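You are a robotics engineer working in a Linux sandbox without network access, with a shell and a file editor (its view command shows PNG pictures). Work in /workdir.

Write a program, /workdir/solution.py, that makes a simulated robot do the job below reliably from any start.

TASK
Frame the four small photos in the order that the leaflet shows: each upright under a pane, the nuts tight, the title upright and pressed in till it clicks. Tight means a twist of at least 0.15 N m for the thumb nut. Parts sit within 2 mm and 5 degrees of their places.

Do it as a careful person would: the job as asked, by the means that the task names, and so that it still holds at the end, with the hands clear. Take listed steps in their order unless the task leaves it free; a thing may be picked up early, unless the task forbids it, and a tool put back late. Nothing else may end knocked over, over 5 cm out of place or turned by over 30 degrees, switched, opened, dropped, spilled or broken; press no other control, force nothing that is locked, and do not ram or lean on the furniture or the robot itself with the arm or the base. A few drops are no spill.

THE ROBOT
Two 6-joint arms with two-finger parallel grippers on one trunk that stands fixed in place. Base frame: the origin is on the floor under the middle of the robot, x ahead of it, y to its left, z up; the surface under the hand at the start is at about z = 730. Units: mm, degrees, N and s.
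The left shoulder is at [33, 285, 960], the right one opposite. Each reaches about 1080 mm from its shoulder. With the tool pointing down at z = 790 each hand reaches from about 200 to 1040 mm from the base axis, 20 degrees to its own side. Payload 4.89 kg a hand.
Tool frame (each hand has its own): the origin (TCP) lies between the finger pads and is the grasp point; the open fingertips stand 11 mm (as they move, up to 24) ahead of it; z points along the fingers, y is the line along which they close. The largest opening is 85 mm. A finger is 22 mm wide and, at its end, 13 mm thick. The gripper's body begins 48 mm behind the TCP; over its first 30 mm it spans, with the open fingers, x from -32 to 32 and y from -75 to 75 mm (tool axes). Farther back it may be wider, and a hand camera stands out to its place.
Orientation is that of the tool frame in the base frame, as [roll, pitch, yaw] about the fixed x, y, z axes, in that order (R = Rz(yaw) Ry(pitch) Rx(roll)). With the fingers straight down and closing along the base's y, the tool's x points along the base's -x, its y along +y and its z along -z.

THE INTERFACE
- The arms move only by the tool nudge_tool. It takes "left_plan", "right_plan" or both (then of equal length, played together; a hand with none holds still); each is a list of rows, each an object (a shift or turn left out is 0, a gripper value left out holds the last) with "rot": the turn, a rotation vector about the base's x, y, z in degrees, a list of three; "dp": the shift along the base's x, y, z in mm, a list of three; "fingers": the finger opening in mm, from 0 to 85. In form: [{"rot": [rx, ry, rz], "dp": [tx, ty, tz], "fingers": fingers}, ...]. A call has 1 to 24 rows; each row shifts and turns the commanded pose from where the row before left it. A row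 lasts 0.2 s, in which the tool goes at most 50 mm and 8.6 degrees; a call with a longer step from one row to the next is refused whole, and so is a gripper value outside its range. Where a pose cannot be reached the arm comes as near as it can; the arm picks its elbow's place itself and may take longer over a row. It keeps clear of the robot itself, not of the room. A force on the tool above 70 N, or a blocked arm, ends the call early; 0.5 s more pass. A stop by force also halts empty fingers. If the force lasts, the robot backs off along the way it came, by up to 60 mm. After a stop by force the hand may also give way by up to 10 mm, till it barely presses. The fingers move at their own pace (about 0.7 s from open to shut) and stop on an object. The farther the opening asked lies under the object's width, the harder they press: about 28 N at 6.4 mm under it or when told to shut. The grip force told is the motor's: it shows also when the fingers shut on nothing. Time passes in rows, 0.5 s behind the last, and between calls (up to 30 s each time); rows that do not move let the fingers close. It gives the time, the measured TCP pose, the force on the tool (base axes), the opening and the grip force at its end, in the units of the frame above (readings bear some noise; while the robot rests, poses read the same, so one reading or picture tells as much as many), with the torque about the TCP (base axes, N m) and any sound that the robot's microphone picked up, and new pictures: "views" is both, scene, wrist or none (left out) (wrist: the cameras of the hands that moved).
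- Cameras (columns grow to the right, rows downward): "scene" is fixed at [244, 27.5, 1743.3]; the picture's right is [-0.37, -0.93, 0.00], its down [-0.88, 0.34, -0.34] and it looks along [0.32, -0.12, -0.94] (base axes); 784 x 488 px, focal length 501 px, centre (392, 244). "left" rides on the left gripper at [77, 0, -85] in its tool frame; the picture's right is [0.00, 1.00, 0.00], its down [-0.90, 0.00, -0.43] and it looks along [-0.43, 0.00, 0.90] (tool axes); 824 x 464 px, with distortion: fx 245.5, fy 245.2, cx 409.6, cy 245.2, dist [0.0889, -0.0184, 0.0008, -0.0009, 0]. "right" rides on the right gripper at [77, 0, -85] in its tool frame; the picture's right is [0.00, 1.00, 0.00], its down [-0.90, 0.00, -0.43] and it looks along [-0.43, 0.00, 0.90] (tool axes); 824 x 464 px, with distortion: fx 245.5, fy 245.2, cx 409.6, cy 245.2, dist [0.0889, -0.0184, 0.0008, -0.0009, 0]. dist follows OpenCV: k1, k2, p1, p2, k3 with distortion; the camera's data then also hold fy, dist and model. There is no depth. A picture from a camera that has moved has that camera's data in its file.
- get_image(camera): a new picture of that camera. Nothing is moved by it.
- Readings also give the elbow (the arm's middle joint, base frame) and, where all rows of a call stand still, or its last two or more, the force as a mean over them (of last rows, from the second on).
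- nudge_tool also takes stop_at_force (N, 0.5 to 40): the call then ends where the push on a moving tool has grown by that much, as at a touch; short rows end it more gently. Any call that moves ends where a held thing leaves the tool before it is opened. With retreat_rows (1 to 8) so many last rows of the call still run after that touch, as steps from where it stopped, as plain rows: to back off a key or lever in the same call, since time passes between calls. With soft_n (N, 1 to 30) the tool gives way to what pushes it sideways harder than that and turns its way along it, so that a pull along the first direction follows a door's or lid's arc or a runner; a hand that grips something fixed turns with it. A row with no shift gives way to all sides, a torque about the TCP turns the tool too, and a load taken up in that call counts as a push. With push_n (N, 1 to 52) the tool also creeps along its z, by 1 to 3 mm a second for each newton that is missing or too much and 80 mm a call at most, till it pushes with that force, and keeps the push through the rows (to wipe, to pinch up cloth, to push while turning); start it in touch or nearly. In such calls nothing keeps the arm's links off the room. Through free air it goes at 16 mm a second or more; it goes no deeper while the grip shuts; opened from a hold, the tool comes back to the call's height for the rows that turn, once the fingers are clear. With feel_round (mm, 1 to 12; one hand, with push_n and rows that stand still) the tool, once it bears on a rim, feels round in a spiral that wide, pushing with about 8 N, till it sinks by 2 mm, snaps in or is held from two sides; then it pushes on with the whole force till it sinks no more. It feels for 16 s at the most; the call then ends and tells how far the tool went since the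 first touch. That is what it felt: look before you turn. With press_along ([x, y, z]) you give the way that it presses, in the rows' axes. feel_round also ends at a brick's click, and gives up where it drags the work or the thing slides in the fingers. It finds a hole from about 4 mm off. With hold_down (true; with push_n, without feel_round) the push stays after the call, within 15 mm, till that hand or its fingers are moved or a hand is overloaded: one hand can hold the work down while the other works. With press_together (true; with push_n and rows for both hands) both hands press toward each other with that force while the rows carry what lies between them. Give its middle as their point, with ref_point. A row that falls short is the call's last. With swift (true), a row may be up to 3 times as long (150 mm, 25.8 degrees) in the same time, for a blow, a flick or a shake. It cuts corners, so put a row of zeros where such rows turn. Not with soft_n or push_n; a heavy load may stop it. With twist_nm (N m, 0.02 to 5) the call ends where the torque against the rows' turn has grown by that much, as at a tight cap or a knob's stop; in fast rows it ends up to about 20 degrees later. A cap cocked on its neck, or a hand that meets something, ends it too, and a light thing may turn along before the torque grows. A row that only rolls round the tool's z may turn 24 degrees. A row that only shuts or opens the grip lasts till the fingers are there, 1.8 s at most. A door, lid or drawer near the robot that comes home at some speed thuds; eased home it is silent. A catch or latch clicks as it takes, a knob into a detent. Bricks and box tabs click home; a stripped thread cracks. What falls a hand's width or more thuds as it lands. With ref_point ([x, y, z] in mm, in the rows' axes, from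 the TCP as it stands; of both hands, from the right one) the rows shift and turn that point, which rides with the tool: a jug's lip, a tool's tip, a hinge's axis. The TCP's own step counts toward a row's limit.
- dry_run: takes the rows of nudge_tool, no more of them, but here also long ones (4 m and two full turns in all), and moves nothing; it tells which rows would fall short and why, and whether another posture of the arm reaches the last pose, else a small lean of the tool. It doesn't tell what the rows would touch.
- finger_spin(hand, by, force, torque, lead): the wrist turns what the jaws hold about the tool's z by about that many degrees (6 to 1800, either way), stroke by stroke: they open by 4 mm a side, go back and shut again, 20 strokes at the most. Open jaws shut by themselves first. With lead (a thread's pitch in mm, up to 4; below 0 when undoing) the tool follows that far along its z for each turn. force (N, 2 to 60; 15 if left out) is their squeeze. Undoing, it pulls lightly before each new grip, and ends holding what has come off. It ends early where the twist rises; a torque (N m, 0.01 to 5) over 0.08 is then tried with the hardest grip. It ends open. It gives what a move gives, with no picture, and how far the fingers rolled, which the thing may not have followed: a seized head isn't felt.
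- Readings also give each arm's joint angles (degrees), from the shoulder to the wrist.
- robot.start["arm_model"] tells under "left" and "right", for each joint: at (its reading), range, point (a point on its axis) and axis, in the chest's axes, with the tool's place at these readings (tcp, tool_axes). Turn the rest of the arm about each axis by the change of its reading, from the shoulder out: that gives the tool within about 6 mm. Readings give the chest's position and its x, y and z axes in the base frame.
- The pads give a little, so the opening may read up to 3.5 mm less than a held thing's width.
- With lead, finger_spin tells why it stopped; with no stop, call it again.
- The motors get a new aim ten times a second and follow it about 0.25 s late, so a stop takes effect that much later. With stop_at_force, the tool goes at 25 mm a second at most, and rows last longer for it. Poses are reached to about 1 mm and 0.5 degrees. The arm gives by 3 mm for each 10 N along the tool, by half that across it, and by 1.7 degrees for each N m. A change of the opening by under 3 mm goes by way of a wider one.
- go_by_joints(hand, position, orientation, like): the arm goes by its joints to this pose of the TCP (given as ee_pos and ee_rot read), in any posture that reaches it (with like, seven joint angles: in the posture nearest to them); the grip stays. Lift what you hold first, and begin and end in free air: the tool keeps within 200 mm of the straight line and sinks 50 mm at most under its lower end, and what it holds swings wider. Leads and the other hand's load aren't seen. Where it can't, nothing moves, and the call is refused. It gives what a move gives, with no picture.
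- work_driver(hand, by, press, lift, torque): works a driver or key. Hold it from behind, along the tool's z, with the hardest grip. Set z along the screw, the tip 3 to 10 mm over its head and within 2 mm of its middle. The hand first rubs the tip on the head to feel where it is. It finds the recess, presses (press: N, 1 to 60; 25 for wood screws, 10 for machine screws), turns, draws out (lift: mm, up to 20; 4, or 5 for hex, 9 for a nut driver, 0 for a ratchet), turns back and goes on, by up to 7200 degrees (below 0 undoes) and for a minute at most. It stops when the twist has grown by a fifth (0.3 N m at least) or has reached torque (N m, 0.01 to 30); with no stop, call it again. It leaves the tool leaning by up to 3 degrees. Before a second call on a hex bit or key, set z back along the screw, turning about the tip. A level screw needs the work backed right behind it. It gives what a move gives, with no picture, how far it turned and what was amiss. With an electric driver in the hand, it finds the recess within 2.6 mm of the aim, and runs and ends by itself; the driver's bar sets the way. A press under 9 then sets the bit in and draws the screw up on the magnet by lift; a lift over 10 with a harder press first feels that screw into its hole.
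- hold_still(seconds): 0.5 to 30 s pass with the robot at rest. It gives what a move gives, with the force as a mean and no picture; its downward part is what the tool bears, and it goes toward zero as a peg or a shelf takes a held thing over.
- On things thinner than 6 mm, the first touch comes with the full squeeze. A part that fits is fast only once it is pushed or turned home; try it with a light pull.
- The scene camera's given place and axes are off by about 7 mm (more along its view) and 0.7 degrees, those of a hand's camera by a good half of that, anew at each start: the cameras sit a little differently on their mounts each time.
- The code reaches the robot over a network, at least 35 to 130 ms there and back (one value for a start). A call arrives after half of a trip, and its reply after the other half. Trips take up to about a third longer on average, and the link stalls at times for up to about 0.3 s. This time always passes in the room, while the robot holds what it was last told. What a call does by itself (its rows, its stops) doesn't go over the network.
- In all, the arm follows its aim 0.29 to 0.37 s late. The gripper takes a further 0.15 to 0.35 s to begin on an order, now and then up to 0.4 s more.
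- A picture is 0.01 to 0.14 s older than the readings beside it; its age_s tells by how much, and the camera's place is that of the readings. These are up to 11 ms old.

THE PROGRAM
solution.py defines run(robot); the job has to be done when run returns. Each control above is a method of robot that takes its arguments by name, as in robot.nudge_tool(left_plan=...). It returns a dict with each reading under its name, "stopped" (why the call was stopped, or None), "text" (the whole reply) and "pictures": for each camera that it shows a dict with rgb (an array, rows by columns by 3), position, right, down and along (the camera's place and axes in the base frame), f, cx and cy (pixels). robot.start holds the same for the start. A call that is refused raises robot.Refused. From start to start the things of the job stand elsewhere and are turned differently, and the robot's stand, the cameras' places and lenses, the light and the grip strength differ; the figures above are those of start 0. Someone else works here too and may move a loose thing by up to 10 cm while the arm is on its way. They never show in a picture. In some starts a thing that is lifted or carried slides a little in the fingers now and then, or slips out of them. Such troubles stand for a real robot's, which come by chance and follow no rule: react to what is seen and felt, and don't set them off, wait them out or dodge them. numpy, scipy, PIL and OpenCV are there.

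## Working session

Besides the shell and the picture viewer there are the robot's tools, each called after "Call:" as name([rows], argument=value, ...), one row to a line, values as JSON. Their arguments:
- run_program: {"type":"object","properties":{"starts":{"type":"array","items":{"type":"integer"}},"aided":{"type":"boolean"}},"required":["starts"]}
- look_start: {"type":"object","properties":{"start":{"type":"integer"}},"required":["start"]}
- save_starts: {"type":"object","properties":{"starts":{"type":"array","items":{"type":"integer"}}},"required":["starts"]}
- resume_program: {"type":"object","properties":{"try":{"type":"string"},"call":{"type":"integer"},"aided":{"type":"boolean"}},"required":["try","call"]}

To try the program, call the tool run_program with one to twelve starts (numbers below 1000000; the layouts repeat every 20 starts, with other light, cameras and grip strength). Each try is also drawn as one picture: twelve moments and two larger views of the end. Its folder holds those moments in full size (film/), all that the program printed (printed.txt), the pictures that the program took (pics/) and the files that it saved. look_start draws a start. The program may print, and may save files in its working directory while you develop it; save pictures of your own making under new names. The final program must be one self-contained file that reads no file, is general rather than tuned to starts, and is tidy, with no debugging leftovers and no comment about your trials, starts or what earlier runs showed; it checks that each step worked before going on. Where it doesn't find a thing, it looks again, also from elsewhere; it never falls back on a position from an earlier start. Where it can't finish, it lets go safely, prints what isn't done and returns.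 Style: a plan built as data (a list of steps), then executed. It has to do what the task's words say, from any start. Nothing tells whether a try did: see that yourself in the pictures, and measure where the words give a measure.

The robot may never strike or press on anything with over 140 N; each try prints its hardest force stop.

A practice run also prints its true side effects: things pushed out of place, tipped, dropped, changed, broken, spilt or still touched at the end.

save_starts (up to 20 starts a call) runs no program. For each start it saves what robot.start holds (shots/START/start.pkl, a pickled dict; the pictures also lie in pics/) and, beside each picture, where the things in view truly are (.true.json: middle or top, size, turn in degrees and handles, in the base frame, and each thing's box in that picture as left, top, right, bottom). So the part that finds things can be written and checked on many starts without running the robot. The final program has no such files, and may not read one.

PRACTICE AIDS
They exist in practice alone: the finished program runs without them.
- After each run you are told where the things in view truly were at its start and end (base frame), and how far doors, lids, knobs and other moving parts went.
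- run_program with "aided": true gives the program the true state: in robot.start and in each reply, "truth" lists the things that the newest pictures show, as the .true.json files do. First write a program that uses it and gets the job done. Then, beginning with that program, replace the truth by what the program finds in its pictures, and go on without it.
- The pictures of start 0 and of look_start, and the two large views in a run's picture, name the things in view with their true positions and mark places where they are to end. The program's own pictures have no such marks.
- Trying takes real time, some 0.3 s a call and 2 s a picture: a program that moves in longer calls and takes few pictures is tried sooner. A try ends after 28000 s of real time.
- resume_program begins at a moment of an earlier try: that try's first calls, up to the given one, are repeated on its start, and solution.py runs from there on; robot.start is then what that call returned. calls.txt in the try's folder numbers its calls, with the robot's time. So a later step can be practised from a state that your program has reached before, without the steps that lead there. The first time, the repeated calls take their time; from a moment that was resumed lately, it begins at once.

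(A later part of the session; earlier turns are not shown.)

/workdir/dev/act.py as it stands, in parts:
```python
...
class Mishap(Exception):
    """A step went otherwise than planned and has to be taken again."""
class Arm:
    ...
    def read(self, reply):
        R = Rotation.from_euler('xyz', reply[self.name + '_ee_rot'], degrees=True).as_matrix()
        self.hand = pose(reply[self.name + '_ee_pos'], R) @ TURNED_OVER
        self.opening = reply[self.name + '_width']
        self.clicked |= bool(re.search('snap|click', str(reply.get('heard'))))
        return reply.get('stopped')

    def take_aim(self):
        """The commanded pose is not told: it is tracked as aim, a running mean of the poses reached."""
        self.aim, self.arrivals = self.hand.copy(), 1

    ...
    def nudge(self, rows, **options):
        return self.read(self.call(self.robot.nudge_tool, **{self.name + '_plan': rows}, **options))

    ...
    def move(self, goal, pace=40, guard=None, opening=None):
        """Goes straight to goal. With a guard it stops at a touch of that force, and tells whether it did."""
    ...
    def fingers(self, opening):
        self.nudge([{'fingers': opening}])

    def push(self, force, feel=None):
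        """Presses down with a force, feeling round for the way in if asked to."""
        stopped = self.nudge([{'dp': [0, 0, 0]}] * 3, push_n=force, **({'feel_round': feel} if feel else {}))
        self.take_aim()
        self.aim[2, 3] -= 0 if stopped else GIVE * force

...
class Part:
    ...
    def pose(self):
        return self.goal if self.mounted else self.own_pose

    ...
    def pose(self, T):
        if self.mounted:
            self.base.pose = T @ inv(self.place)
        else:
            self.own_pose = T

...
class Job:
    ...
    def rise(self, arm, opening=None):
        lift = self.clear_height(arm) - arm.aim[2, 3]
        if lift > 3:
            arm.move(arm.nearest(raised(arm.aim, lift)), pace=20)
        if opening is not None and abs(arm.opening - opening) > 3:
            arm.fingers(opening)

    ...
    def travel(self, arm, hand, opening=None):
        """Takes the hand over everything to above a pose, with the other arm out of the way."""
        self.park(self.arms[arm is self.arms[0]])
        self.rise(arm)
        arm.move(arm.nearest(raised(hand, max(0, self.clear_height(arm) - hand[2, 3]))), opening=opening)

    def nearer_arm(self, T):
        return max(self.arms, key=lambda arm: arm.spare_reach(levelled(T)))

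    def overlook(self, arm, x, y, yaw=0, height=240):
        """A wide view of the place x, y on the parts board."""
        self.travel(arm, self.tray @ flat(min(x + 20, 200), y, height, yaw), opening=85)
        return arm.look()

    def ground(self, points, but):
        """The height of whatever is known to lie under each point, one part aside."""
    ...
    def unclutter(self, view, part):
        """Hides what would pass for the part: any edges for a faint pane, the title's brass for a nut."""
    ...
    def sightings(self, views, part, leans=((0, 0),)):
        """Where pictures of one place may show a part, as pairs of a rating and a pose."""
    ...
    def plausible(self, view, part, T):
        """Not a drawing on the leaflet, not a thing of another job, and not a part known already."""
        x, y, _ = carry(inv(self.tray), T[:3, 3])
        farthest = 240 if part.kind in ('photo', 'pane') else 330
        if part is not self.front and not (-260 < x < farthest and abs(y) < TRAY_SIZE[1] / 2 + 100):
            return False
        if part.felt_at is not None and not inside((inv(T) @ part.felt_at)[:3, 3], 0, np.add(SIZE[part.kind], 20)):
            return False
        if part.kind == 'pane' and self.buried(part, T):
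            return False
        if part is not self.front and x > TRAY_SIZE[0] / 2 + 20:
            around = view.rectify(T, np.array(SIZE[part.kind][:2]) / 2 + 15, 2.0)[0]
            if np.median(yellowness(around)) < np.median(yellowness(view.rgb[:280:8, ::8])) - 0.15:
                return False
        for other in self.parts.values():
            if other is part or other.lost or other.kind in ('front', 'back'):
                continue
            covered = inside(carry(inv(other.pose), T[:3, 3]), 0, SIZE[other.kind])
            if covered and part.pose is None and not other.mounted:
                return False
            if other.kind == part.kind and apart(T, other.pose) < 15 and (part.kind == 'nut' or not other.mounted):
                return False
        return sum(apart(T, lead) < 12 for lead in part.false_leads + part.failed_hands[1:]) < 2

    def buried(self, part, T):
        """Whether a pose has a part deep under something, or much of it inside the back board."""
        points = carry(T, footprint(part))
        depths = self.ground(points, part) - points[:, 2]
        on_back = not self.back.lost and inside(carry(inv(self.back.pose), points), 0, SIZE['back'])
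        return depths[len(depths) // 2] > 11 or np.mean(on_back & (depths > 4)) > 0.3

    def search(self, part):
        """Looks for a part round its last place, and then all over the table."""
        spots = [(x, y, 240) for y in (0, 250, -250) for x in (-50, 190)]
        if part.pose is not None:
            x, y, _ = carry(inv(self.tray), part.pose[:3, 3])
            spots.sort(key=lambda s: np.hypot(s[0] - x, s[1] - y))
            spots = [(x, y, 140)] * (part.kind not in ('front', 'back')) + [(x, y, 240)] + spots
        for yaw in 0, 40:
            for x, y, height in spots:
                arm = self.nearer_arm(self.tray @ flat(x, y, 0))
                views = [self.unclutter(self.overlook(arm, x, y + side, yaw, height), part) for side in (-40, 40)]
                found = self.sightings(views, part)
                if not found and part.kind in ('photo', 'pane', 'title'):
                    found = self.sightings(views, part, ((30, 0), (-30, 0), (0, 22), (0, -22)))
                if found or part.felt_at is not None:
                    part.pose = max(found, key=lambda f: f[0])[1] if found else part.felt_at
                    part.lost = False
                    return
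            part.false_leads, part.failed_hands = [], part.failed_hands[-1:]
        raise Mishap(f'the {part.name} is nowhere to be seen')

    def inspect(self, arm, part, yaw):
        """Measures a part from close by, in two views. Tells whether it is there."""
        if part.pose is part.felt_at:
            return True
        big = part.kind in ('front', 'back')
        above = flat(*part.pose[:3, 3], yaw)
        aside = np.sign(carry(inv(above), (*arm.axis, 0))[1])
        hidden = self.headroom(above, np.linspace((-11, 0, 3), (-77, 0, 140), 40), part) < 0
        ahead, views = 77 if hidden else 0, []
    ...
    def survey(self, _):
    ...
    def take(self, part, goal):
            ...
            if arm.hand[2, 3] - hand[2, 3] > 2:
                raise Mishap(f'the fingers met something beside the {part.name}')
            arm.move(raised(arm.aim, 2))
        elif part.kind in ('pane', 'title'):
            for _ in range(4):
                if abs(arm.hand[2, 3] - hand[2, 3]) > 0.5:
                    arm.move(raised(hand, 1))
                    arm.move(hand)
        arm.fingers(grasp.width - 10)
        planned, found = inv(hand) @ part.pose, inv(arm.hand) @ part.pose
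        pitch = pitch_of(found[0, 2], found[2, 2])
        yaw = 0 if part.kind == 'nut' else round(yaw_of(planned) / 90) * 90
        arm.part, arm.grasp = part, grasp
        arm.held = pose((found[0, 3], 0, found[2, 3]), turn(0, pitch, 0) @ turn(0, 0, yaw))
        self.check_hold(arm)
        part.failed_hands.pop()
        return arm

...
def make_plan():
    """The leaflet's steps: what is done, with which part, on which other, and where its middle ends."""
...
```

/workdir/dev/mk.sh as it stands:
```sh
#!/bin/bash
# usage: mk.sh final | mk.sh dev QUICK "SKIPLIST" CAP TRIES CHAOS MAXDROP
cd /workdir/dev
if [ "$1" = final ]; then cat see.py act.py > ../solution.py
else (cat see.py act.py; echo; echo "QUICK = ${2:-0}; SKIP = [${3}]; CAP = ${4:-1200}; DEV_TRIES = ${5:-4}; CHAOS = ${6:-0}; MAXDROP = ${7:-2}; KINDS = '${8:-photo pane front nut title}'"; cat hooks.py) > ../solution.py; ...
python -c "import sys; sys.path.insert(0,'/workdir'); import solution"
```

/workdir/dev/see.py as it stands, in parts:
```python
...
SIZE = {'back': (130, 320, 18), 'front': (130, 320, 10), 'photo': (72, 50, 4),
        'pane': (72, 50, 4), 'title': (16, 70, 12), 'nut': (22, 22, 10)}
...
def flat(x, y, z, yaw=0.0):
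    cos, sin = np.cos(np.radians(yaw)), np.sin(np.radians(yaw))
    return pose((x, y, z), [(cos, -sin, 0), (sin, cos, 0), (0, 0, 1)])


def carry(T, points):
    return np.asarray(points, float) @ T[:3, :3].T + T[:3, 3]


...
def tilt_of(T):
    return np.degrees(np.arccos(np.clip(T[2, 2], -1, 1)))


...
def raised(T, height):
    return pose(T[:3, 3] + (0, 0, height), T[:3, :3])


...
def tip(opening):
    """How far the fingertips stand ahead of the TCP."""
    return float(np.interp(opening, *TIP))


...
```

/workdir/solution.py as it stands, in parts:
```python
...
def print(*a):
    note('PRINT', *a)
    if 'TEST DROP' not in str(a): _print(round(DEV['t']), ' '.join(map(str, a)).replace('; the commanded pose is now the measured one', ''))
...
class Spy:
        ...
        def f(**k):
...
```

```bash
cd /workdir/dev; python - <<'E'
s=open('act.py').read()
def rep(a,b):
    global s
    assert s.count(a)==1,(s.count(a),a)
    s=s.replace(a,b)
a=s.index("    def search(self, part):"); b=s.index("    def inspect(self")
s=s[:a]+'''    def search(self, part):
        """Looks for a part round its last place and then, unless it has been felt there, all over the table."""
        spots = [(x, y, 240) for y in (0, 250, -250) for x in (-50, 190)]
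        if part.pose is not None:
            x, y, _ = carry(inv(self.tray), part.pose[:3, 3])
            spots.sort(key=lambda s: np.hypot(s[0] - x, s[1] - y))
            spots = [(x, y, 140)] * (part.kind not in ('front', 'back')) + [(x, y, 240)] + spots
        for yaw, (x, y, height) in product((0, 40), spots if part.felt_at is None else spots[:1]):
            arm = self.nearer_arm(self.tray @ flat(x, y, 0))
            views = [self.unclutter(self.overlook(arm, x, y + side, yaw, height), part) for side in (-40, 40)]
            found = self.sightings(views, part)
            if not found and part.kind in ('photo', 'pane', 'title'):
                found = self.sightings(views, part, ((30, 0), (-30, 0), (0, 22), (0, -22)))
            if found:
                part.pose, part.lost = max(found, key=lambda f: f[0])[1], False
                return
        part.false_leads, part.failed_hands = [], part.failed_hands[-1:]
        if part.felt_at is None:
            raise Mishap(f'the {part.name} is nowhere to be seen')
        part.pose, part.lost = part.felt_at, False

'''+s[b:]
rep("""    def push(self, force, feel=None):
""","""    def squeeze(self, width):
        \"\"\"Closes on a width, by stages: the fingertips come forward as they close and may meet the ground.\"\"\"
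        self.nudge([{'fingers': opening} for opening in np.linspace(self.opening, width - 10, 5)[1:].tolist()])

    def push(self, force, feel=None):
""")
rep("        arm.fingers(grasp.width - 10)\n","        arm.squeeze(grasp.width)\n")
open('act.py','w').write(s)
E
(cat see.py act.py; cat <<'E'

def run(robot):
    job = Job(robot, make_plan()); job.survey(None)
    arm = job.arms[0]
    for staged in (1, 0, 1):
        hand = job.tray @ flat(-30, 130, tip(61))
        job.travel(arm, hand, opening=61)
        arm.move(raised(hand, 8), pace=4, guard=3) or arm.move(raised(hand, -8), pace=0.8, guard=3)
        print('at', arm.hand[2, 3])
        rows = [{'fingers': w} for w in (np.linspace(61, 40, 5)[1:].tolist() if staged else [40])]
        t0 = robot.hold_still(seconds=0.5)['t']
        r = robot.nudge_tool(left_plan=rows)
        print(staged, r['t'] - t0, r['left_ee_pos'], r['left_wrist_force'], r['left_width'], r['stopped'])
        arm.read(r); arm.take_aim(); job.rise(arm)
E
) > ../solution.py
```

```text
(no output)
```

Call:
run_program(starts=[260], aided=true)

```text
start 260: the program ran to its end; ended at 120 s after 54 calls; force stops 0; side effects: none; picture: runs/031_start260/film.png
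truly, at the start (base frame, mm): pocketed back board middle [707.0, -50.0, 757.0], turned -90.0 degrees; small poppy photo middle [625.0, 285.0, 751.0], turned -86.0 degrees; acrylic pane middle [515.0, -385.0, 751.0], turned -93.0 degrees; small beach photo middle [515.0, 190.0, 751.0], turned -89.0 degrees; acrylic pane middle [515.0, -290.0, 751.0], turned -91.0 degrees; small autumn photo middle [625.0, 190.0, 751.0], turned -92.0 degrees; acrylic pane middle [625.0, -385.0, 751.0], turned -89.0 degrees; small snow photo middle [515.0, 285.0, 751.0], turned -95.0 degrees; acrylic pane middle [625.0, -290.0, 751.0], turned -87.0 degrees; four-window front middle [530.0, -50.0, 754.0], turned -90.0 degrees; thumb nut middle [697.0, 156.0, 744.0], turned -71.0 degrees; thumb nut middle [637.0, 359.0, 739.0], turned -11.0 degrees; thumb nut middle [799.0, 173.0, 744.0], turned 41.0 degrees; thumb nut middle [699.0, 251.0, 744.0], turned 45.0 degrees; title plate middle [725.0, -264.0, 745.0], turned -122.0 degrees; seasons frame leaflet middle [946.0, -104.0, 863.0], turned -81.0 degrees
truly, at the end (base frame, mm): pocketed back board middle [707.0, -50.0, 757.0], turned -90.0 degrees; small poppy photo middle [625.0, 285.0, 751.0], turned -86.0 degrees; acrylic pane middle [515.0, -385.0, 751.0], turned -93.0 degrees; small beach photo middle [515.0, 190.0, 751.0], turned -89.0 degrees; acrylic pane middle [515.0, -290.0, 751.0], turned -91.0 degrees; small autumn photo middle [625.0, 190.0, 751.0], turned -92.0 degrees; acrylic pane middle [625.0, -385.0, 751.0], turned -89.0 degrees; small snow photo middle [515.0, 285.0, 751.0], turned -95.0 degrees; acrylic pane middle [625.0, -290.0, 751.0], turned -87.0 degrees; four-window front middle [537.0, -26.0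, 754.0], turned -86.0 degrees; thumb nut middle [697.0, 156.0, 744.0], turned -71.0 degrees; thumb nut middle [637.0, 359.0, 739.0], turned -11.0 degrees; thumb nut middle [799.0, 173.0, 744.0], turned 41.0 degrees; thumb nut middle [699.0, 251.0, 744.0], turned 45.0 degrees; title plate middle [725.0, -264.0, 745.0], turned -122.0 degrees; seasons frame parts board middle [625.0, -50.0, 739.0], turned -90.0 degrees
at 777.4
1 7.099999999999994 [595.7, 78.7, 778.9] [-0.8, -1.0, 4.6] 41.3 None
at 777.5
0 1.4000000000000057 [595.5, 79.4, 778.8] [1.0, -1.4, 3.2] 40.1 None
at 777.2
1 2.5 [595.5, 80.2, 779.1] [-0.6, 0.5, 3.2] 40.7 None
```

```bash
cd /workdir/dev; python - <<'E'
s=open('act.py').read()
a=s.index("    def squeeze(self"); b=s.index("    def push(self")
s=s[:a]+s[b:]
s=s.replace("        arm.squeeze(grasp.width)\n","        arm.fingers(grasp.width - 10)\n")
open('act.py','w').write(s)
E
diff act_v8.py act.py; ./mk.sh dev 1 "'nut 1','nut 2','nut 3','nut 4','title'" 3500 12 -0.7 1 "photo pane front"
```

```text
217a218,225
>     def guesses(self):
>         """Where the part may truly be: higher or lower than it seemed and, if it is the front,
>         shifted by a window or turned round."""
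>         poses = [self.pose]
>         if self.kind == 'front' and not self.mounted:
>             poses += [levelled(self.pose) @ flat(x, y, 0, a) for x, a in ((0, 0), (14, 180)) for y in (0, 72, -72)]
>         return [raised(T, dz) for T in poses for dz in (0, -8, 8)]
> 
394c402
<         if part.kind == 'pane' and T[2, 3] < self.ground(T[None, :3, 3], part)[0] - 9:
---
>         if part.kind == 'pane' and self.buried(part, T):
409a418,424
>     def buried(self, part, T):
>         """Whether a pose has a part deep under something, or much of it inside the back board."""
>         points = carry(T, footprint(part))
>         depths = self.ground(points, part) - points[:, 2]
>         on_back = not self.back.lost and inside(carry(inv(self.back.pose), points), 0, SIZE['back'])
>         return depths[len(depths) // 2] > 11 or np.mean(on_back & (depths > 4)) > 0.3
> 
411c426
<         """Looks for a part round its last place, and then all over the table."""
---
>         """Looks for a part round its last place and then, unless it has been felt there, all over the table."""
417,429c432,444
<         for yaw in 0, 40:
<             for x, y, height in spots:
<                 arm = self.nearer_arm(self.tray @ flat(x, y, 0))
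<                 views = [self.unclutter(self.overlook(arm, x, y + side, yaw, height), part) for side in (-40, 40)]
<                 found = self.sightings(views, part)
<                 if not found and part.kind in ('photo', 'pane', 'title'):
<                     found = self.sightings(views, part, ((30, 0), (-30, 0), (0, 22), (0, -22)))
<                 if found or part.felt_at is not None:
<                     part.pose = max(found, key=lambda f: f[0])[1] if found else part.felt_at
<                     part.lost = False
<                     return
<             part.false_leads, part.failed_hands = [], part.failed_hands[-1:]
<         raise Mishap(f'the {part.name} is nowhere to be seen')
---
>         for yaw, (x, y, height) in product((0, 40), spots if part.felt_at is None else spots[:1]):
>             arm = self.nearer_arm(self.tray @ flat(x, y, 0))
>             views = [self.unclutter(self.overlook(arm, x, y + side, yaw, height), part) for side in (-40, 40)]
>             found = self.sightings(views, part)
>             if not found and part.kind in ('photo', 'pane', 'title'):
>                 found = self.sightings(views, part, ((30, 0), (-30, 0), (0, 22), (0, -22)))
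>             if found:
>                 part.pose, part.lost = max(found, key=lambda f: f[0])[1], False
>                 return
>         part.false_leads, part.failed_hands = [], part.failed_hands[-1:]
>         if part.felt_at is None:
>             raise Mishap(f'the {part.name} is nowhere to be seen')
>         part.pose, part.lost = part.felt_at, False
448,449c463,464
<             fits = [fit(views, part, raised(part.pose, dz), LEVEL if part is self.back else ANYHOW, (12, 7, 4, 2.5))
<                     for dz in (0, -8, 8)]
---
>             fits = [fit(views, part, guess, LEVEL if part is self.back else ANYHOW, (12, 7, 4, 2.5))
>                     for guess in part.guesses()]
452c467,468
<         if agreement < (0.55 if part.kind in ('photo', 'pane') else 0.62) or in_sight < 0.35 or likeness < 0.6:
---
>         faint = agreement < (0.55 if part.kind in ('photo', 'pane') else 0.62) or in_sight < 0.35 or likeness < 0.6
>         if faint or part.kind == 'pane' and self.buried(part, T):
844c860
<         """Looks from two sides whether a part lies level in its place."""
---
>         """Looks from two sides whether a part lies down in its place."""
847c863
<         return norm(astray[:3, 3]) < 4 and tilt_of(astray) < 1.5 and abs(yaw_of(astray)) < 3
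---
>         return apart(part.goal, part.pose) < 4 and astray[2, 3] < 1.5 and abs(yaw_of(astray)) < 3
```

Call:
run_program(starts=[231,232,261,264,266,268], aided=true)

```text
start 231: the program ran to its end; ended at 927 s after 481 calls; force stops 0; side effects: none; picture: runs/032_start231/film.png
truly, at the start (base frame, mm): pocketed back board middle [802.0, 7.0, 757.0], turned -89.0 degrees; small poppy photo middle [715.0, 341.0, 751.0], turned -85.0 degrees; acrylic pane middle [614.0, -331.0, 751.0], turned -92.0 degrees; small beach photo middle [607.0, 244.0, 751.0], turned -88.0 degrees; acrylic pane middle [613.0, -236.0, 751.0], turned -90.0 degrees; small autumn photo middle [717.0, 246.0, 751.0], turned -91.0 degrees; acrylic pane middle [724.0, -329.0, 751.0], turned -88.0 degrees; small snow photo middle [605.0, 339.0, 751.0], turned -94.0 degrees; acrylic pane middle [723.0, -234.0, 751.0], turned -86.0 degrees; four-window front middle [625.0, 4.0, 754.0], turned -89.0 degrees; thumb nut middle [806.0, 217.0, 744.0], turned -60.0 degrees; thumb nut middle [873.0, 308.0, 744.0], turned 52.0 degrees; thumb nut middle [543.0, 270.0, 744.0], turned -89.0 degrees; thumb nut middle [868.0, 244.0, 744.0], turned -162.0 degrees; title plate middle [871.0, -293.0, 745.0], turned -74.0 degrees; seasons frame parts board middle [720.0, 6.0, 739.0], turned -89.0 degrees
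truly, at the end (base frame, mm): pocketed back board middle [801.0, 3.0, 757.0], turned -90.0 degrees; small poppy photo middle [808.0, 111.0, 751.0], turned -90.0 degrees; acrylic pane middle [808.0, 38.0, 755.0], turned -90.0 degrees; small beach photo middle [808.0, 39.0, 751.0], turned -90.0 degrees; acrylic pane middle [808.0, -33.0, 755.0], turned -90.0 degrees; small autumn photo middle [808.0, -33.0, 751.0], turned -90.0 degrees; acrylic pane middle [808.0, -105.0, 755.0], turned -89.0 degrees; small snow photo middle [808.0, -105.0, 751.0], turned -89.0 degrees; acrylic pane middle [808.0, 111.0, 755.0], turned 90.0 degrees; four-window front middle [801.0, 3.0, 762.0], turned -90.0 degrees; thumb nut middle [806.0, 217.0, 744.0], turned -60.0 degrees; thumb nut middle [873.0, 308.0, 744.0], turned 52.0 degrees; thumb nut middle [543.0, 270.0, 744.0], turned -89.0 degrees; thumb nut middle [868.0, 244.0, 744.0], turned -162.0 degrees; title plate middle [871.0, -293.0, 745.0], turned -74.0 degrees
927 end; drops 5 feels 6 cpu 79 pics 89

start 232: the program ran to its end; ended at 1870 s after 956 calls; force stops 0; side effects: none; picture: runs/032_start232/film.png
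truly, at the start (base frame, mm): pocketed back board middle [705.0, -15.0, 757.0], turned -90.0 degrees; small poppy photo middle [622.0, 320.0, 751.0], turned -86.0 degrees; acrylic pane middle [514.0, -350.0, 751.0], turned -93.0 degrees; small beach photo middle [512.0, 225.0, 751.0], turned -89.0 degrees; acrylic pane middle [514.0, -255.0, 751.0], turned -91.0 degrees; small autumn photo middle [622.0, 225.0, 751.0], turned -92.0 degrees; acrylic pane middle [624.0, -350.0, 751.0], turned -89.0 degrees; small snow photo middle [512.0, 320.0, 751.0], turned -95.0 degrees; acrylic pane middle [624.0, -255.0, 751.0], turned -87.0 degrees; four-window front middle [528.0, -15.0, 754.0], turned -90.0 degrees; thumb nut middle [754.0, 341.0, 744.0], turned 65.0 degrees; thumb nut middle [805.0, -69.0, 740.0], turned -173.0 degrees; thumb nut middle [606.0, 392.0, 740.0], turned -170.0 degrees; thumb nut middle [436.0, 332.0, 741.0], turned 86.0 degrees; title plate middle [785.0, -298.0, 745.0], turned -61.0 degrees; seasons frame parts board middle [623.0, -15.0, 739.0], turned -90.0 degrees
truly, at the end (base frame, mm): pocketed back board middle [706.0, -15.0, 757.0], turned -95.0 degrees; small poppy photo middle [721.0, 92.0, 751.0], turned -95.0 degrees; acrylic pane middle [716.0, 20.0, 755.0], turned -95.0 degrees; small beach photo middle [716.0, 20.0, 751.0], turned -95.0 degrees; acrylic pane middle [705.0, -123.0, 755.0], turned -95.0 degrees; small autumn photo middle [710.0, -51.0, 751.0], turned -95.0 degrees; acrylic pane middle [710.0, -51.0, 755.0], turned -95.0 degrees; small snow photo middle [705.0, -123.0, 751.0], turned -94.0 degrees; acrylic pane middle [721.0, 92.0, 755.0], turned -95.0 degrees; four-window front middle [706.0, -16.0, 762.0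], turned -95.0 degrees; thumb nut middle [754.0, 341.0, 744.0], turned 65.0 degrees; thumb nut middle [806.0, -69.0, 740.0], turned -171.0 degrees; thumb nut middle [607.0, 393.0, 739.0], turned -170.0 degrees; thumb nut middle [436.0, 332.0, 741.0], turned 86.0 degrees; title plate middle [785.0, -299.0, 745.0], turned -61.0 degrees; round foot middle [720.0, -495.0, 739.0], turned -90.0 degrees
625 pane 2: the fingers met something beside the pane 2
686 pane 2: the pane 2 is not in the fingers
828 pane 2: the fingers met something beside the pane 2
1382 pane 4: the pane 4 does not lie in its pocket
1602 pane 4: the pane 4 does not lie in its pocket
1870 end; drops 7 feels 13 cpu 199 pics 178

start 261: the program ran to its end; ended at 775 s after 419 calls; force stops 0; side effects: none; picture: runs/032_start261/film.png
truly, at the start (base frame, mm): pocketed back board middle [704.0, 42.0, 757.0], turned -91.0 degrees; small poppy photo middle [626.0, 378.0, 751.0], turned -87.0 degrees; acrylic pane middle [508.0, -290.0, 751.0], turned -94.0 degrees; small beach photo middle [515.0, 284.0, 751.0], turned -90.0 degrees; acrylic pane middle [509.0, -195.0, 751.0], turned -92.0 degrees; small autumn photo middle [625.0, 283.0, 751.0], turned -93.0 degrees; acrylic pane middle [618.0, -292.0, 751.0], turned -90.0 degrees; small snow photo middle [516.0, 379.0, 751.0], turned -96.0 degrees; acrylic pane middle [619.0, -197.0, 751.0], turned -88.0 degrees; four-window front middle [527.0, 44.0, 754.0], turned -91.0 degrees; thumb nut middle [806.0, 323.0, 740.0], turned 47.0 degrees; thumb nut middle [722.0, 316.0, 744.0], turned -30.0 degrees; thumb nut middle [770.0, 422.0, 744.0], turned -154.0 degrees; thumb nut middle [788.0, 243.0, 744.0], turned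 167.0 degrees; title plate middle [795.0, -269.0, 745.0], turned -50.0 degrees; seasons frame parts board middle [622.0, 43.0, 739.0], turned -91.0 degrees
truly, at the end (base frame, mm): pocketed back board middle [706.0, 39.0, 757.0], turned -91.0 degrees; small poppy photo middle [714.0, 147.0, 751.0], turned -91.0 degrees; acrylic pane middle [713.0, 74.0, 755.0], turned -91.0 degrees; small beach photo middle [713.0, 74.0, 751.0], turned -91.0 degrees; acrylic pane middle [711.0, -69.0, 755.0], turned -91.0 degrees; small autumn photo middle [713.0, 3.0, 751.0], turned -91.0 degrees; acrylic pane middle [712.0, 2.0, 755.0], turned -91.0 degrees; small snow photo middle [711.0, -69.0, 751.0], turned -91.0 degrees; acrylic pane middle [714.0, 147.0, 755.0], turned -91.0 degrees; four-window front middle [706.0, 38.0, 762.0], turned -91.0 degrees; thumb nut middle [806.0, 323.0, 740.0], turned 46.0 degrees; thumb nut middle [722.0, 316.0, 744.0], turned -30.0 degrees; thumb nut middle [770.0, 422.0, 744.0], turned -154.0 degrees; thumb nut middle [788.0, 243.0, 744.0], turned 167.0 degrees; title plate middle [796.0, -269.0, 744.0], turned -52.0 degrees; finial collar middle [720.0, -525.0, 735.0], turned -90.0 degrees
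775 end; drops 4 feels 3 cpu 70 pics 85

start 264: the program ran to its end; ended at 1295 s after 730 calls; force stops 0; side effects: none; picture: runs/032_start264/film.png
truly, at the start (base frame, mm): pocketed back board middle [707.0, 0.0, 757.0], turned -90.0 degrees; small poppy photo middle [625.0, 335.0, 751.0], turned -86.0 degrees; acrylic pane middle [515.0, -335.0, 751.0], turned -93.0 degrees; small beach photo middle [515.0, 240.0, 751.0], turned -89.0 degrees; acrylic pane middle [515.0, -240.0, 751.0], turned -91.0 degrees; small autumn photo middle [625.0, 240.0, 751.0], turned -92.0 degrees; acrylic pane middle [625.0, -335.0, 751.0], turned -89.0 degrees; small snow photo middle [515.0, 335.0, 751.0], turned -95.0 degrees; acrylic pane middle [625.0, -240.0, 751.0], turned -87.0 degrees; four-window front middle [530.0, 0.0, 754.0], turned -90.0 degrees; thumb nut middle [877.0, 281.0, 735.0], turned 91.0 degrees; thumb nut middle [724.0, 405.0, 741.0], turned -8.0 degrees; thumb nut middle [801.0, 408.0, 740.0], turned -56.0 degrees; thumb nut middle [768.0, 206.0, 744.0], turned -178.0 degrees; title plate middle [774.0, -338.0, 745.0], turned -99.0 degrees; seasons frame leaflet middle [942.0, -88.0, 863.0], turned -85.0 degrees
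truly, at the end (base frame, mm): pocketed back board middle [710.0, -2.0, 757.0], turned -90.0 degrees; small poppy photo middle [717.0, 106.0, 751.0], turned -90.0 degrees; acrylic pane middle [717.0, 34.0, 755.0], turned -90.0 degrees; small beach photo middle [718.0, 34.0, 751.0], turned -90.0 degrees; acrylic pane middle [718.0, -111.0, 755.0], turned -90.0 degrees; small autumn photo middle [717.0, -38.0, 751.0], turned -90.0 degrees; acrylic pane middle [717.0, -38.0, 755.0], turned -90.0 degrees; small snow photo middle [718.0, -110.0, 751.0], turned -90.0 degrees; acrylic pane middle [718.0, 106.0, 755.0], turned -90.0 degrees; four-window front middle [710.0, -2.0, 762.0], turned -90.0 degrees; thumb nut middle [877.0, 281.0, 735.0], turned 91.0 degrees; thumb nut middle [724.0, 405.0, 741.0], turned -8.0 degrees; thumb nut middle [801.0, 409.0, 739.0], turned -57.0 degrees; thumb nut middle [768.0, 206.0, 744.0], turned -178.0 degrees; title plate middle [774.0, -338.0, 745.0], turned -99.0 degrees; round foot middle [720.0, -495.0, 739.0], turned -90.0 degrees
302 winter photo: stopped in row 12 (left hand): the held thing left the tool
617 pane 2: the fingers met something beside the pane 2
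639 pane 2: the fingers met something beside the pane 2
653 pane 2: the fingers met something beside the pane 2
667 pane 2: the fingers met something beside the pane 2
682 pane 2: the fingers met something beside the pane 2
713 pane 2: the pane 2 is not in the fingers
1048 pane 4: the fingers met something beside the pane 4
1127 drew out pane 4 [683.3 -98.9 757.8] y91.2 t15.9
1127 pane 4: the pane 4 was hemmed in and had to be slid aside
1295 end; drops 6 feels 4 cpu 396 pics 160

start 266: the program ran to its end; ended at 926 s after 525 calls; force stops 0; side effects: none; picture: runs/032_start266/film.png
truly, at the start (base frame, mm): pocketed back board middle [691.0, 95.0, 757.0], turned -91.0 degrees; small poppy photo middle [614.0, 431.0, 751.0], turned -87.0 degrees; acrylic pane middle [493.0, -237.0, 751.0], turned -94.0 degrees; small beach photo middle [503.0, 338.0, 751.0], turned -90.0 degrees; acrylic pane middle [495.0, -142.0, 751.0], turned -92.0 degrees; small autumn photo middle [613.0, 336.0, 751.0], turned -93.0 degrees; acrylic pane middle [603.0, -238.0, 751.0], turned -90.0 degrees; small snow photo middle [505.0, 433.0, 751.0], turned -96.0 degrees; acrylic pane middle [605.0, -143.0, 751.0], turned -88.0 degrees; four-window front middle [514.0, 98.0, 754.0], turned -91.0 degrees; thumb nut middle [694.0, 493.0, 744.0], turned -179.0 degrees; thumb nut middle [785.0, 341.0, 744.0], turned 131.0 degrees; thumb nut middle [717.0, 353.0, 744.0], turned 54.0 degrees; thumb nut middle [809.0, 446.0, 735.0], turned 36.0 degrees; title plate middle [714.0, -128.0, 745.0], turned 35.0 degrees; seasons frame parts board middle [609.0, 97.0, 739.0], turned -91.0 degrees
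truly, at the end (base frame, mm): pocketed back board middle [689.0, 94.0, 757.0], turned -92.0 degrees; small poppy photo middle [700.0, 202.0, 751.0], turned -92.0 degrees; acrylic pane middle [696.0, 58.0, 755.0], turned -92.0 degrees; small beach photo middle [698.0, 130.0, 751.0], turned -92.0 degrees; acrylic pane middle [693.0, -14.0, 755.0], turned -92.0 degrees; small autumn photo middle [696.0, 58.0, 751.0], turned -92.0 degrees; acrylic pane middle [698.0, 129.0, 755.0], turned -92.0 degrees; small snow photo middle [693.0, -14.0, 751.0], turned -92.0 degrees; acrylic pane middle [700.0, 201.0, 755.0], turned -92.0 degrees; four-window front middle [690.0, 93.0, 762.0], turned -92.0 degrees; thumb nut middle [694.0, 493.0, 744.0], turned -179.0 degrees; thumb nut middle [785.0, 341.0, 744.0], turned 131.0 degrees; thumb nut middle [717.0, 353.0, 744.0], turned 54.0 degrees; thumb nut middle [809.0, 446.0, 735.0], turned 36.0 degrees; title plate middle [714.0, -128.0, 745.0], turned 35.0 degrees; ball bead middle [720.0, -565.0, 744.0], turned -90.0 degrees
548 pane 2: the fingers met something beside the pane 2
926 end; drops 4 feels 5 cpu 99 pics 114

start 268: the program ran to its end; ended at 1211 s after 645 calls; force stops 0; side effects: none; picture: runs/032_start268/film.png
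truly, at the start (base frame, mm): pocketed back board middle [796.0, 51.0, 757.0], turned -90.0 degrees; small poppy photo middle [716.0, 386.0, 751.0], turned -86.0 degrees; acrylic pane middle [602.0, -283.0, 751.0], turned -93.0 degrees; small beach photo middle [605.0, 292.0, 751.0], turned -89.0 degrees; acrylic pane middle [603.0, -188.0, 751.0], turned -91.0 degrees; small autumn photo middle [715.0, 291.0, 751.0], turned -92.0 degrees; acrylic pane middle [712.0, -284.0, 751.0], turned -89.0 degrees; small snow photo middle [606.0, 387.0, 751.0], turned -95.0 degrees; acrylic pane middle [713.0, -189.0, 751.0], turned -87.0 degrees; four-window front middle [619.0, 52.0, 754.0], turned -90.0 degrees; thumb nut middle [900.0, 337.0, 739.0], turned -169.0 degrees; thumb nut middle [836.0, 353.0, 744.0], turned -170.0 degrees; thumb nut middle [900.0, 233.0, 739.0], turned -171.0 degrees; thumb nut middle [761.0, 447.0, 744.0], turned 37.0 degrees; title plate middle [847.0, -197.0, 745.0], turned 138.0 degrees; seasons frame parts board middle [714.0, 51.0, 739.0], turned -90.0 degrees
truly, at the end (base frame, mm): pocketed back board middle [796.0, 45.0, 757.0], turned -91.0 degrees; small poppy photo middle [805.0, 153.0, 751.0], turned -91.0 degrees; acrylic pane middle [804.0, 81.0, 755.0], turned -91.0 degrees; small beach photo middle [804.0, 81.0, 751.0], turned -91.0 degrees; acrylic pane middle [805.0, 153.0, 755.0], turned -91.0 degrees; small autumn photo middle [802.0, 9.0, 751.0], turned -91.0 degrees; acrylic pane middle [801.0, -63.0, 755.0], turned -91.0 degrees; small snow photo middle [801.0, -63.0, 751.0], turned -91.0 degrees; acrylic pane middle [802.0, 9.0, 755.0], turned -91.0 degrees; four-window front middle [795.0, 45.0, 762.0],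 turned -91.0 degrees; thumb nut middle [901.0, 337.0, 739.0], turned -168.0 degrees; thumb nut middle [836.0, 353.0, 744.0], turned -170.0 degrees; thumb nut middle [901.0, 232.0, 739.0], turned -170.0 degrees; thumb nut middle [761.0, 447.0, 744.0], turned 37.0 degrees; title plate middle [847.0, -197.0, 745.0], turned 138.0 degrees
619 pane 2: the pane 2 is not in the fingers
1211 end; drops 7 feels 7 cpu 131 pics 133
```

```bash
cd /workdir; f() { awk -v a=$2 -v b=$3 '$1>=a && $1<=b' runs/$1/notes.txt | grep 'search pane\|inspect pane .* \(True\|False\)\|PRINT\|took pane\|STEP\| felt\|fit inspect pane' | awk '!/fit inspect pane/ || (++n%3==1)' | sed 's/moved.*agree/agree/' | cut -c1-160; }; f 032_start264 480 800; echo; f 032_start232 500 900
```

```text
 488.0   took pane 2 right held [ -1.7   0.  -18.6] y0.0 t0.6 direct True cost 18.48
 497.4 PRINT pane 2: TEST DROP
 520.3   felt 759.6 at [717.3  33.7 756.6] y0.0 t0.0
 529.1   felt 760.1 at [735.3  42.7 756.6] y0.0 t0.0
 576.1   felt 757.9 at [735.6  42.9 756.6] y-0.0 t0.0
 586.9   felt 752.3 at [699.6  24.9 756.6] y-0.0 t0.0
 600.1   search pane 2 [846.6  78.8 748.8] y94.7 t72.5 err [128.6 -27.2  -6.2] yaw 94.7 truetilt 0
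 610.5     fit inspect pane [843.8  77.5 750.6] y93.4 t71.6 agree 0.51 sight 1.0 err [125.8 -28.5  -4.4] yaw 93.4 truetilt 0
 610.5   inspect pane 2 left True [845.   77.6 754.6] y94.5 t63.5
 617.2 PRINT pane 2: the fingers met something beside the pane 2
 633.7     fit inspect pane [847.7  78.2 755. ] y93.9 t63.6 agree 0.56 sight 1.0 err [129.7 -27.8  -0. ] yaw 93.9 truetilt 0
 633.7   inspect pane 2 right True [847.8  78.3 754.9] y93.9 t63.5
 639.1 PRINT pane 2: the fingers met something beside the pane 2
 648.1     fit inspect pane [850.2  78.6 755. ] y93.7 t63.2 agree 0.56 sight 1.0 err [132.2 -27.4  -0. ] yaw 93.7 truetilt 0
 648.1   inspect pane 2 right True [850.2  78.6 755. ] y93.7 t63.2
 653.4 PRINT pane 2: the fingers met something beside the pane 2
 662.0     fit inspect pane [850.3  78.3 755.6] y93.5 t63.5 agree 0.57 sight 1.0 err [132.3 -27.7   0.6] yaw 93.5 truetilt 0
 662.0   inspect pane 2 right True [850.3  78.3 755.7] y93.5 t63.5
 666.8 PRINT pane 2: the fingers met something beside the pane 2
 675.9     fit inspect pane [852.1  78.9 755.5] y93.3 t63.2 agree 0.56 sight 1.0 err [134.1 -27.1   0.5] yaw 93.3 truetilt 0
 675.9   inspect pane 2 right True [852.1  78.9 755.5] y93.3 t63.2
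 682.3 PRINT pane 2: the fingers met something beside the pane 2
 695.1     fit inspect pane [863.2  70.2 771.6] y81.8 t65.6 agree 0.63 sight 1.0 err [145.2 -35.8  16.6] yaw 81.8 truetilt 0
 695.1   inspect pane 2 right True [863.9  69.5 773.4] y81.0 t65.8
 713.0 PRINT pane 2: the pane 2 is not in the fingers
 751.7   search pane 2 [707.   75.1 760.2] y177.6 t2.6 err [-0.  -0.9  1.2] yaw 179.6 truetilt 0
 757.8     fit inspect pane [706.5  75.8 759.7] y178.6 t2.4 agree 0.74 sight 0.8 err [-0.5 -0.2  0.7] yaw -179.4 truetilt 0
 757.8   inspect pane 2 left True [706.9  75.8 758.6] y178.2 t0.0
 766.4   took pane 2 left held [  0.4   0.  -19.1] y-180.0 t0.1 direct True cost 29.94
 788.8   felt 756.3 at [717.8  33.8 756.6] y0.0 t0.0
 798.5   felt 756.3 at [735.8  42.8 756.6] y0.0 t0.0

 505.8   took pane 2 right held [ -0.    0.  -18.2] y0.0 t0.4 direct True cost 18.44
 514.6 PRINT pane 2: TEST DROP
 537.3   felt 758.9 at [713.6  20.4 756.6] y-0.5 t0.0
 548.1   felt 752.3 at [731.7  29.3 756.6] y-0.5 t0.0
 594.6   felt 752.2 at [731.6  29.3 756.6] y-0.5 t0.0
 608.2   search pane 2 [713.5  20.4 754.6] y-0.5 t0.0 err [18.5 39.4 -4.4] yaw -0.5 truetilt 0
 608.2   inspect pane 2 left True [713.5  20.4 754.6] y-0.5 t0.0
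 625.4 PRINT pane 2: the fingers met something beside the pane 2
 656.9   felt 752.3 at [713.4  20.4 756.6] y-0.5 t0.0
 661.1     fit inspect pane [713.5  20.4 754.6] y-0.5 t0.0 agree 0.0 sight 0.0 err [18.5 39.4 -4.4] yaw -0.5 truetilt 0
 661.1   inspect pane 2 left False [713.5  20.4 754.6] y-0.5 t0.0
 664.5   search pane 2 [687.7 -19.8 758.4] y-0.4 t7.6 err [-7.3 -0.8 -0.6] yaw -0.4 truetilt 0
 673.8     fit inspect pane [687.5 -19.6 759.3] y0.6 t4.5 agree 0.85 sight 0.68 err [-7.5 -0.6  0.3] yaw 0.6 truetilt 0
 673.8   inspect pane 2 left True [687.5 -19.6 759.3] y0.6 t4.4
 686.4 PRINT pane 2: the pane 2 is not in the fingers
 712.5   felt 752.3 at [712.7 -51.5 756.6] y-0.5 t0.0
 730.3   felt 757.0 at [713.3  20.5 756.6] y-0.5 t0.0
 741.6   felt 752.3 at [731.4  29.3 756.6] y-0.5 t0.0
 797.5   felt 752.2 at [731.9  28.8 756.6] y-0.6 t0.0
 811.2   search pane 2 [713.8  20.  754.6] y-0.6 t0.0 err [19.8 37.  -4.4] yaw -0.6 truetilt 0
 811.2   inspect pane 2 left True [713.8  20.  754.6] y-0.6 t0.0
 828.2 PRINT pane 2: the fingers met something beside the pane 2
 859.7   felt 752.1 at [713.8  20.1 756.6] y-0.6 t0.0
 864.0     fit inspect pane [713.8  20.  754.6] y-0.6 t0.0 agree 0.0 sight 0.0 err [19.8 37.  -4.4] yaw -0.6 truetilt 0
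 864.0   inspect pane 2 left False [713.8  20.  754.6] y-0.6 t0.0
 867.5   search pane 2 [693.8 -17.4 760.1] y-0.2 t3.0 err [-0.2 -0.4  1.1] yaw -0.2 truetilt 0
 873.4     fit inspect pane [687.6 -17.5 759.3] y-0.1 t3.7 agree 0.81 sight 0.71 err [-6.4 -0.5  0.3] yaw -0.1 truetilt 0
 873.4   inspect pane 2 left True [688.  -17.6 758.6] y-0.4 t0.0
 882.0   took pane 2 left held [ -0.6   0.  -19.5] y0.0 t0.1 direct True cost 30.05
 898.4     fit inspect pane [539.1 -14.6 761.8] y0.4 t1.5 agree 0.96 sight 0.83 err [-0.9 -0.6  0.8] yaw 0.4 truetilt 0
 898.4   inspect pane 2 left True [539.8 -14.7 760.6] y0.4 t0.0
```

```bash
cd /workdir/dev; python - <<'E'
s=open('act.py').read()
def rep(a,b):
    global s
    assert s.count(a)==1,(s.count(a),a)
    s=s.replace(a,b)
rep("np.add(SIZE[part.kind], 20)):","np.add(SIZE[part.kind], 50)):")
rep("""        faint = agreement < (0.55 if part.kind in ('photo', 'pane') else 0.62) or in_sight < 0.35 or likeness < 0.6
        if faint or part.kind == 'pane' and self.buried(part, T):
""","""        needed = {'photo': 0.55, 'pane': 0.55 + max(0, tilt_of(T) - 20) / 250}.get(part.kind, 0.62)
        if agreement < needed or in_sight < 0.35 or likeness < 0.6 or part.kind == 'pane' and self.buried(part, T):
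""")
open('act.py','w').write(s)
E
cd ../runs; for r in */; do if [ -f $r/notes.txt ]; then awk -v r=$r '/PRINT title:/{print r, substr($0,1,90); n=1} n&&/search title/{print "      ", substr($0,1,130); n=0}' $r/notes.txt; fi; done | head -90; grep -h 'title' 02[45]*/printed.txt
```

```text
015_start104/  731.1 PRINT title: TEST DROP
        743.4   search title [ 774.3 -337.9  744.2] y-8.6 t1.0 err [ 0.3  0.1 -0.8] yaw -0.6 truetilt 0
015_start105/  935.5 PRINT title: TEST DROP
        944.9   search title [ 914.3 -359.6  744.3] y-119.0 t1.7 err [ 0.3  0.4 -0.7] yaw -0.0 truetilt 0
015_start105/  990.8 PRINT title: TEST DROP
       1000.5   search title [ 714.2 -134.1  744.7] y-90.4 t1.5 err [ 0.2  0.9 -0.3] yaw -0.4 truetilt 0
015_start105/ 1132.6 PRINT title: the title could not be brought to its place
015_start105/ 1265.0 PRINT title: the title could not be brought to its place
015_start105/ 1395.2 PRINT title: the title could not be brought to its place
015_start112/  659.6 PRINT title: TEST DROP
        669.0   search title [ 784.  -297.8  745.6] y27.9 t1.5 err [-0.   0.2  0.6] yaw -0.1 truetilt 0
015_start112/  687.1 PRINT title: TEST DROP
        698.1   search title [ 783.9 -298.   744.8] y27.8 t1.1 err [-0.1 -0.  -0.2] yaw -0.2 truetilt 0
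015_start112/  725.1 PRINT title: the title does not click in
        736.5   search title [660.7 -10.4 768.4] y-2.0 t3.6 err [-0.3  0.6 -0.6] yaw -1.0 truetilt 0
015_start112/  778.2 PRINT title: the title does not click in
        789.9   search title [661.8 -12.6 768. ] y-2.0 t2.8 err [ 0.8  0.4 -1. ] yaw -0.0 truetilt 0
015_start112/  830.8 PRINT title: the title does not click in
        842.6   search title [663.1 -12.1 767.3] y-2.2 t1.6 err [ 0.1  0.9 -1.7] yaw -0.2 truetilt 0
015_start112/  871.9 PRINT title: the title does not click in
        884.4   search title [663.1 -14.  768. ] y-1.8 t2.2 err [ 1.1  0.  -1. ] yaw -0.8 truetilt 0
015_start112/  914.7 PRINT title: the title does not click in
        926.5   search title [664.6 -15.3 768. ] y-1.9 t3.1 err [ 0.6  0.7 -1. ] yaw -0.9 truetilt 0
015_start112/  999.5 PRINT title: the title does not click in
       1011.4   search title [663.7 -15.7 768. ] y-2.4 t2.8 err [ 0.7  0.3 -1. ] yaw -0.4 truetilt 0
016_start121/  768.7 PRINT title: TEST DROP
        790.1   search title [650.7  27.9 768.4] y-179.6 t36.0 err [-64.3 163.9   3.4] yaw 169.4 truetilt 95
016_start121/  882.0 PRINT title: the title could not be taken up
        898.9   search title [651.5  53.5 748.2] y-0.6 t14.6 err [-63.5 189.5 -16.8] yaw -11.6 truetilt 95
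016_start121/ 1067.0 PRINT title: the title could not be taken up
       1081.6   search title [538.6 112.4 745.9] y89.5 t24.8 err [-176.4  248.4  -19.1] yaw 78.5 truetilt 95
016_start121/ 1262.9 PRINT title: the title could not be taken up
       1323.3   search title [495.4 -30.5 744.7] y89.8 t22.0 err [-219.6  105.5  -20.3] yaw 78.8 truetilt 95
016_start121/ 1551.8 PRINT title: the title could not be taken up
       1582.5   search title [405.2   2.3 732.8] y-170.6 t30.3 err [-309.8  138.3  -32.2] yaw 178.4 truetilt 95
016_start121/ 1881.9 PRINT title: the title could not be taken up
       1889.9   search title [919.  117.7 731.6] y173.6 t11.7 err [204.  253.7 -33.4] yaw 162.6 truetilt 95
016_start123/  868.6 PRINT title: TEST DROP
        878.5   search title [ 746.6 -347.5  743.7] y160.2 t1.5 err [ 0.6  0.5 -1.3] yaw 0.2 truetilt 0
016_start130/ 1203.0 PRINT title: TEST DROP
       1212.6   search title [ 745.  -110.5  772.7] y31.3 t0.4 err [ 0.  -0.5 -0.3] yaw 0.3 truetilt 0
016_start136/ 1051.6 PRINT title: TEST DROP
       1061.4   search title [622.8 -24.7 771.6] y-7.5 t1.6 err [-0.2  0.3 -1.4] yaw -0.5 truetilt 0
016_start136/ 1080.6 PRINT title: TEST DROP
       1089.9   search title [621.5 -25.9 771.6] y-5.4 t2.3 err [-0.5  0.1 -1.4] yaw -0.4 truetilt 0
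016_start138/ 1143.2 PRINT title: TEST DROP
       1152.3   search title [763.4 -27.4 772.2] y7.6 t2.7 err [-0.6 -0.4 -0.8] yaw -0.4 truetilt 0
016_start138/ 1169.4 PRINT title: TEST DROP
       1178.6   search title [763.3 -27.3 772.1] y6.5 t2.7 err [-0.7 -0.3 -0.9] yaw -0.5 truetilt 0
029_start221/  891.3 PRINT title: the title is not in the fingers
        915.2   search title [ 797.9 -268.8  744.1] y36.6 t16.7 err [-0.1  0.2  0.1] yaw 1.6 truetilt 18
```

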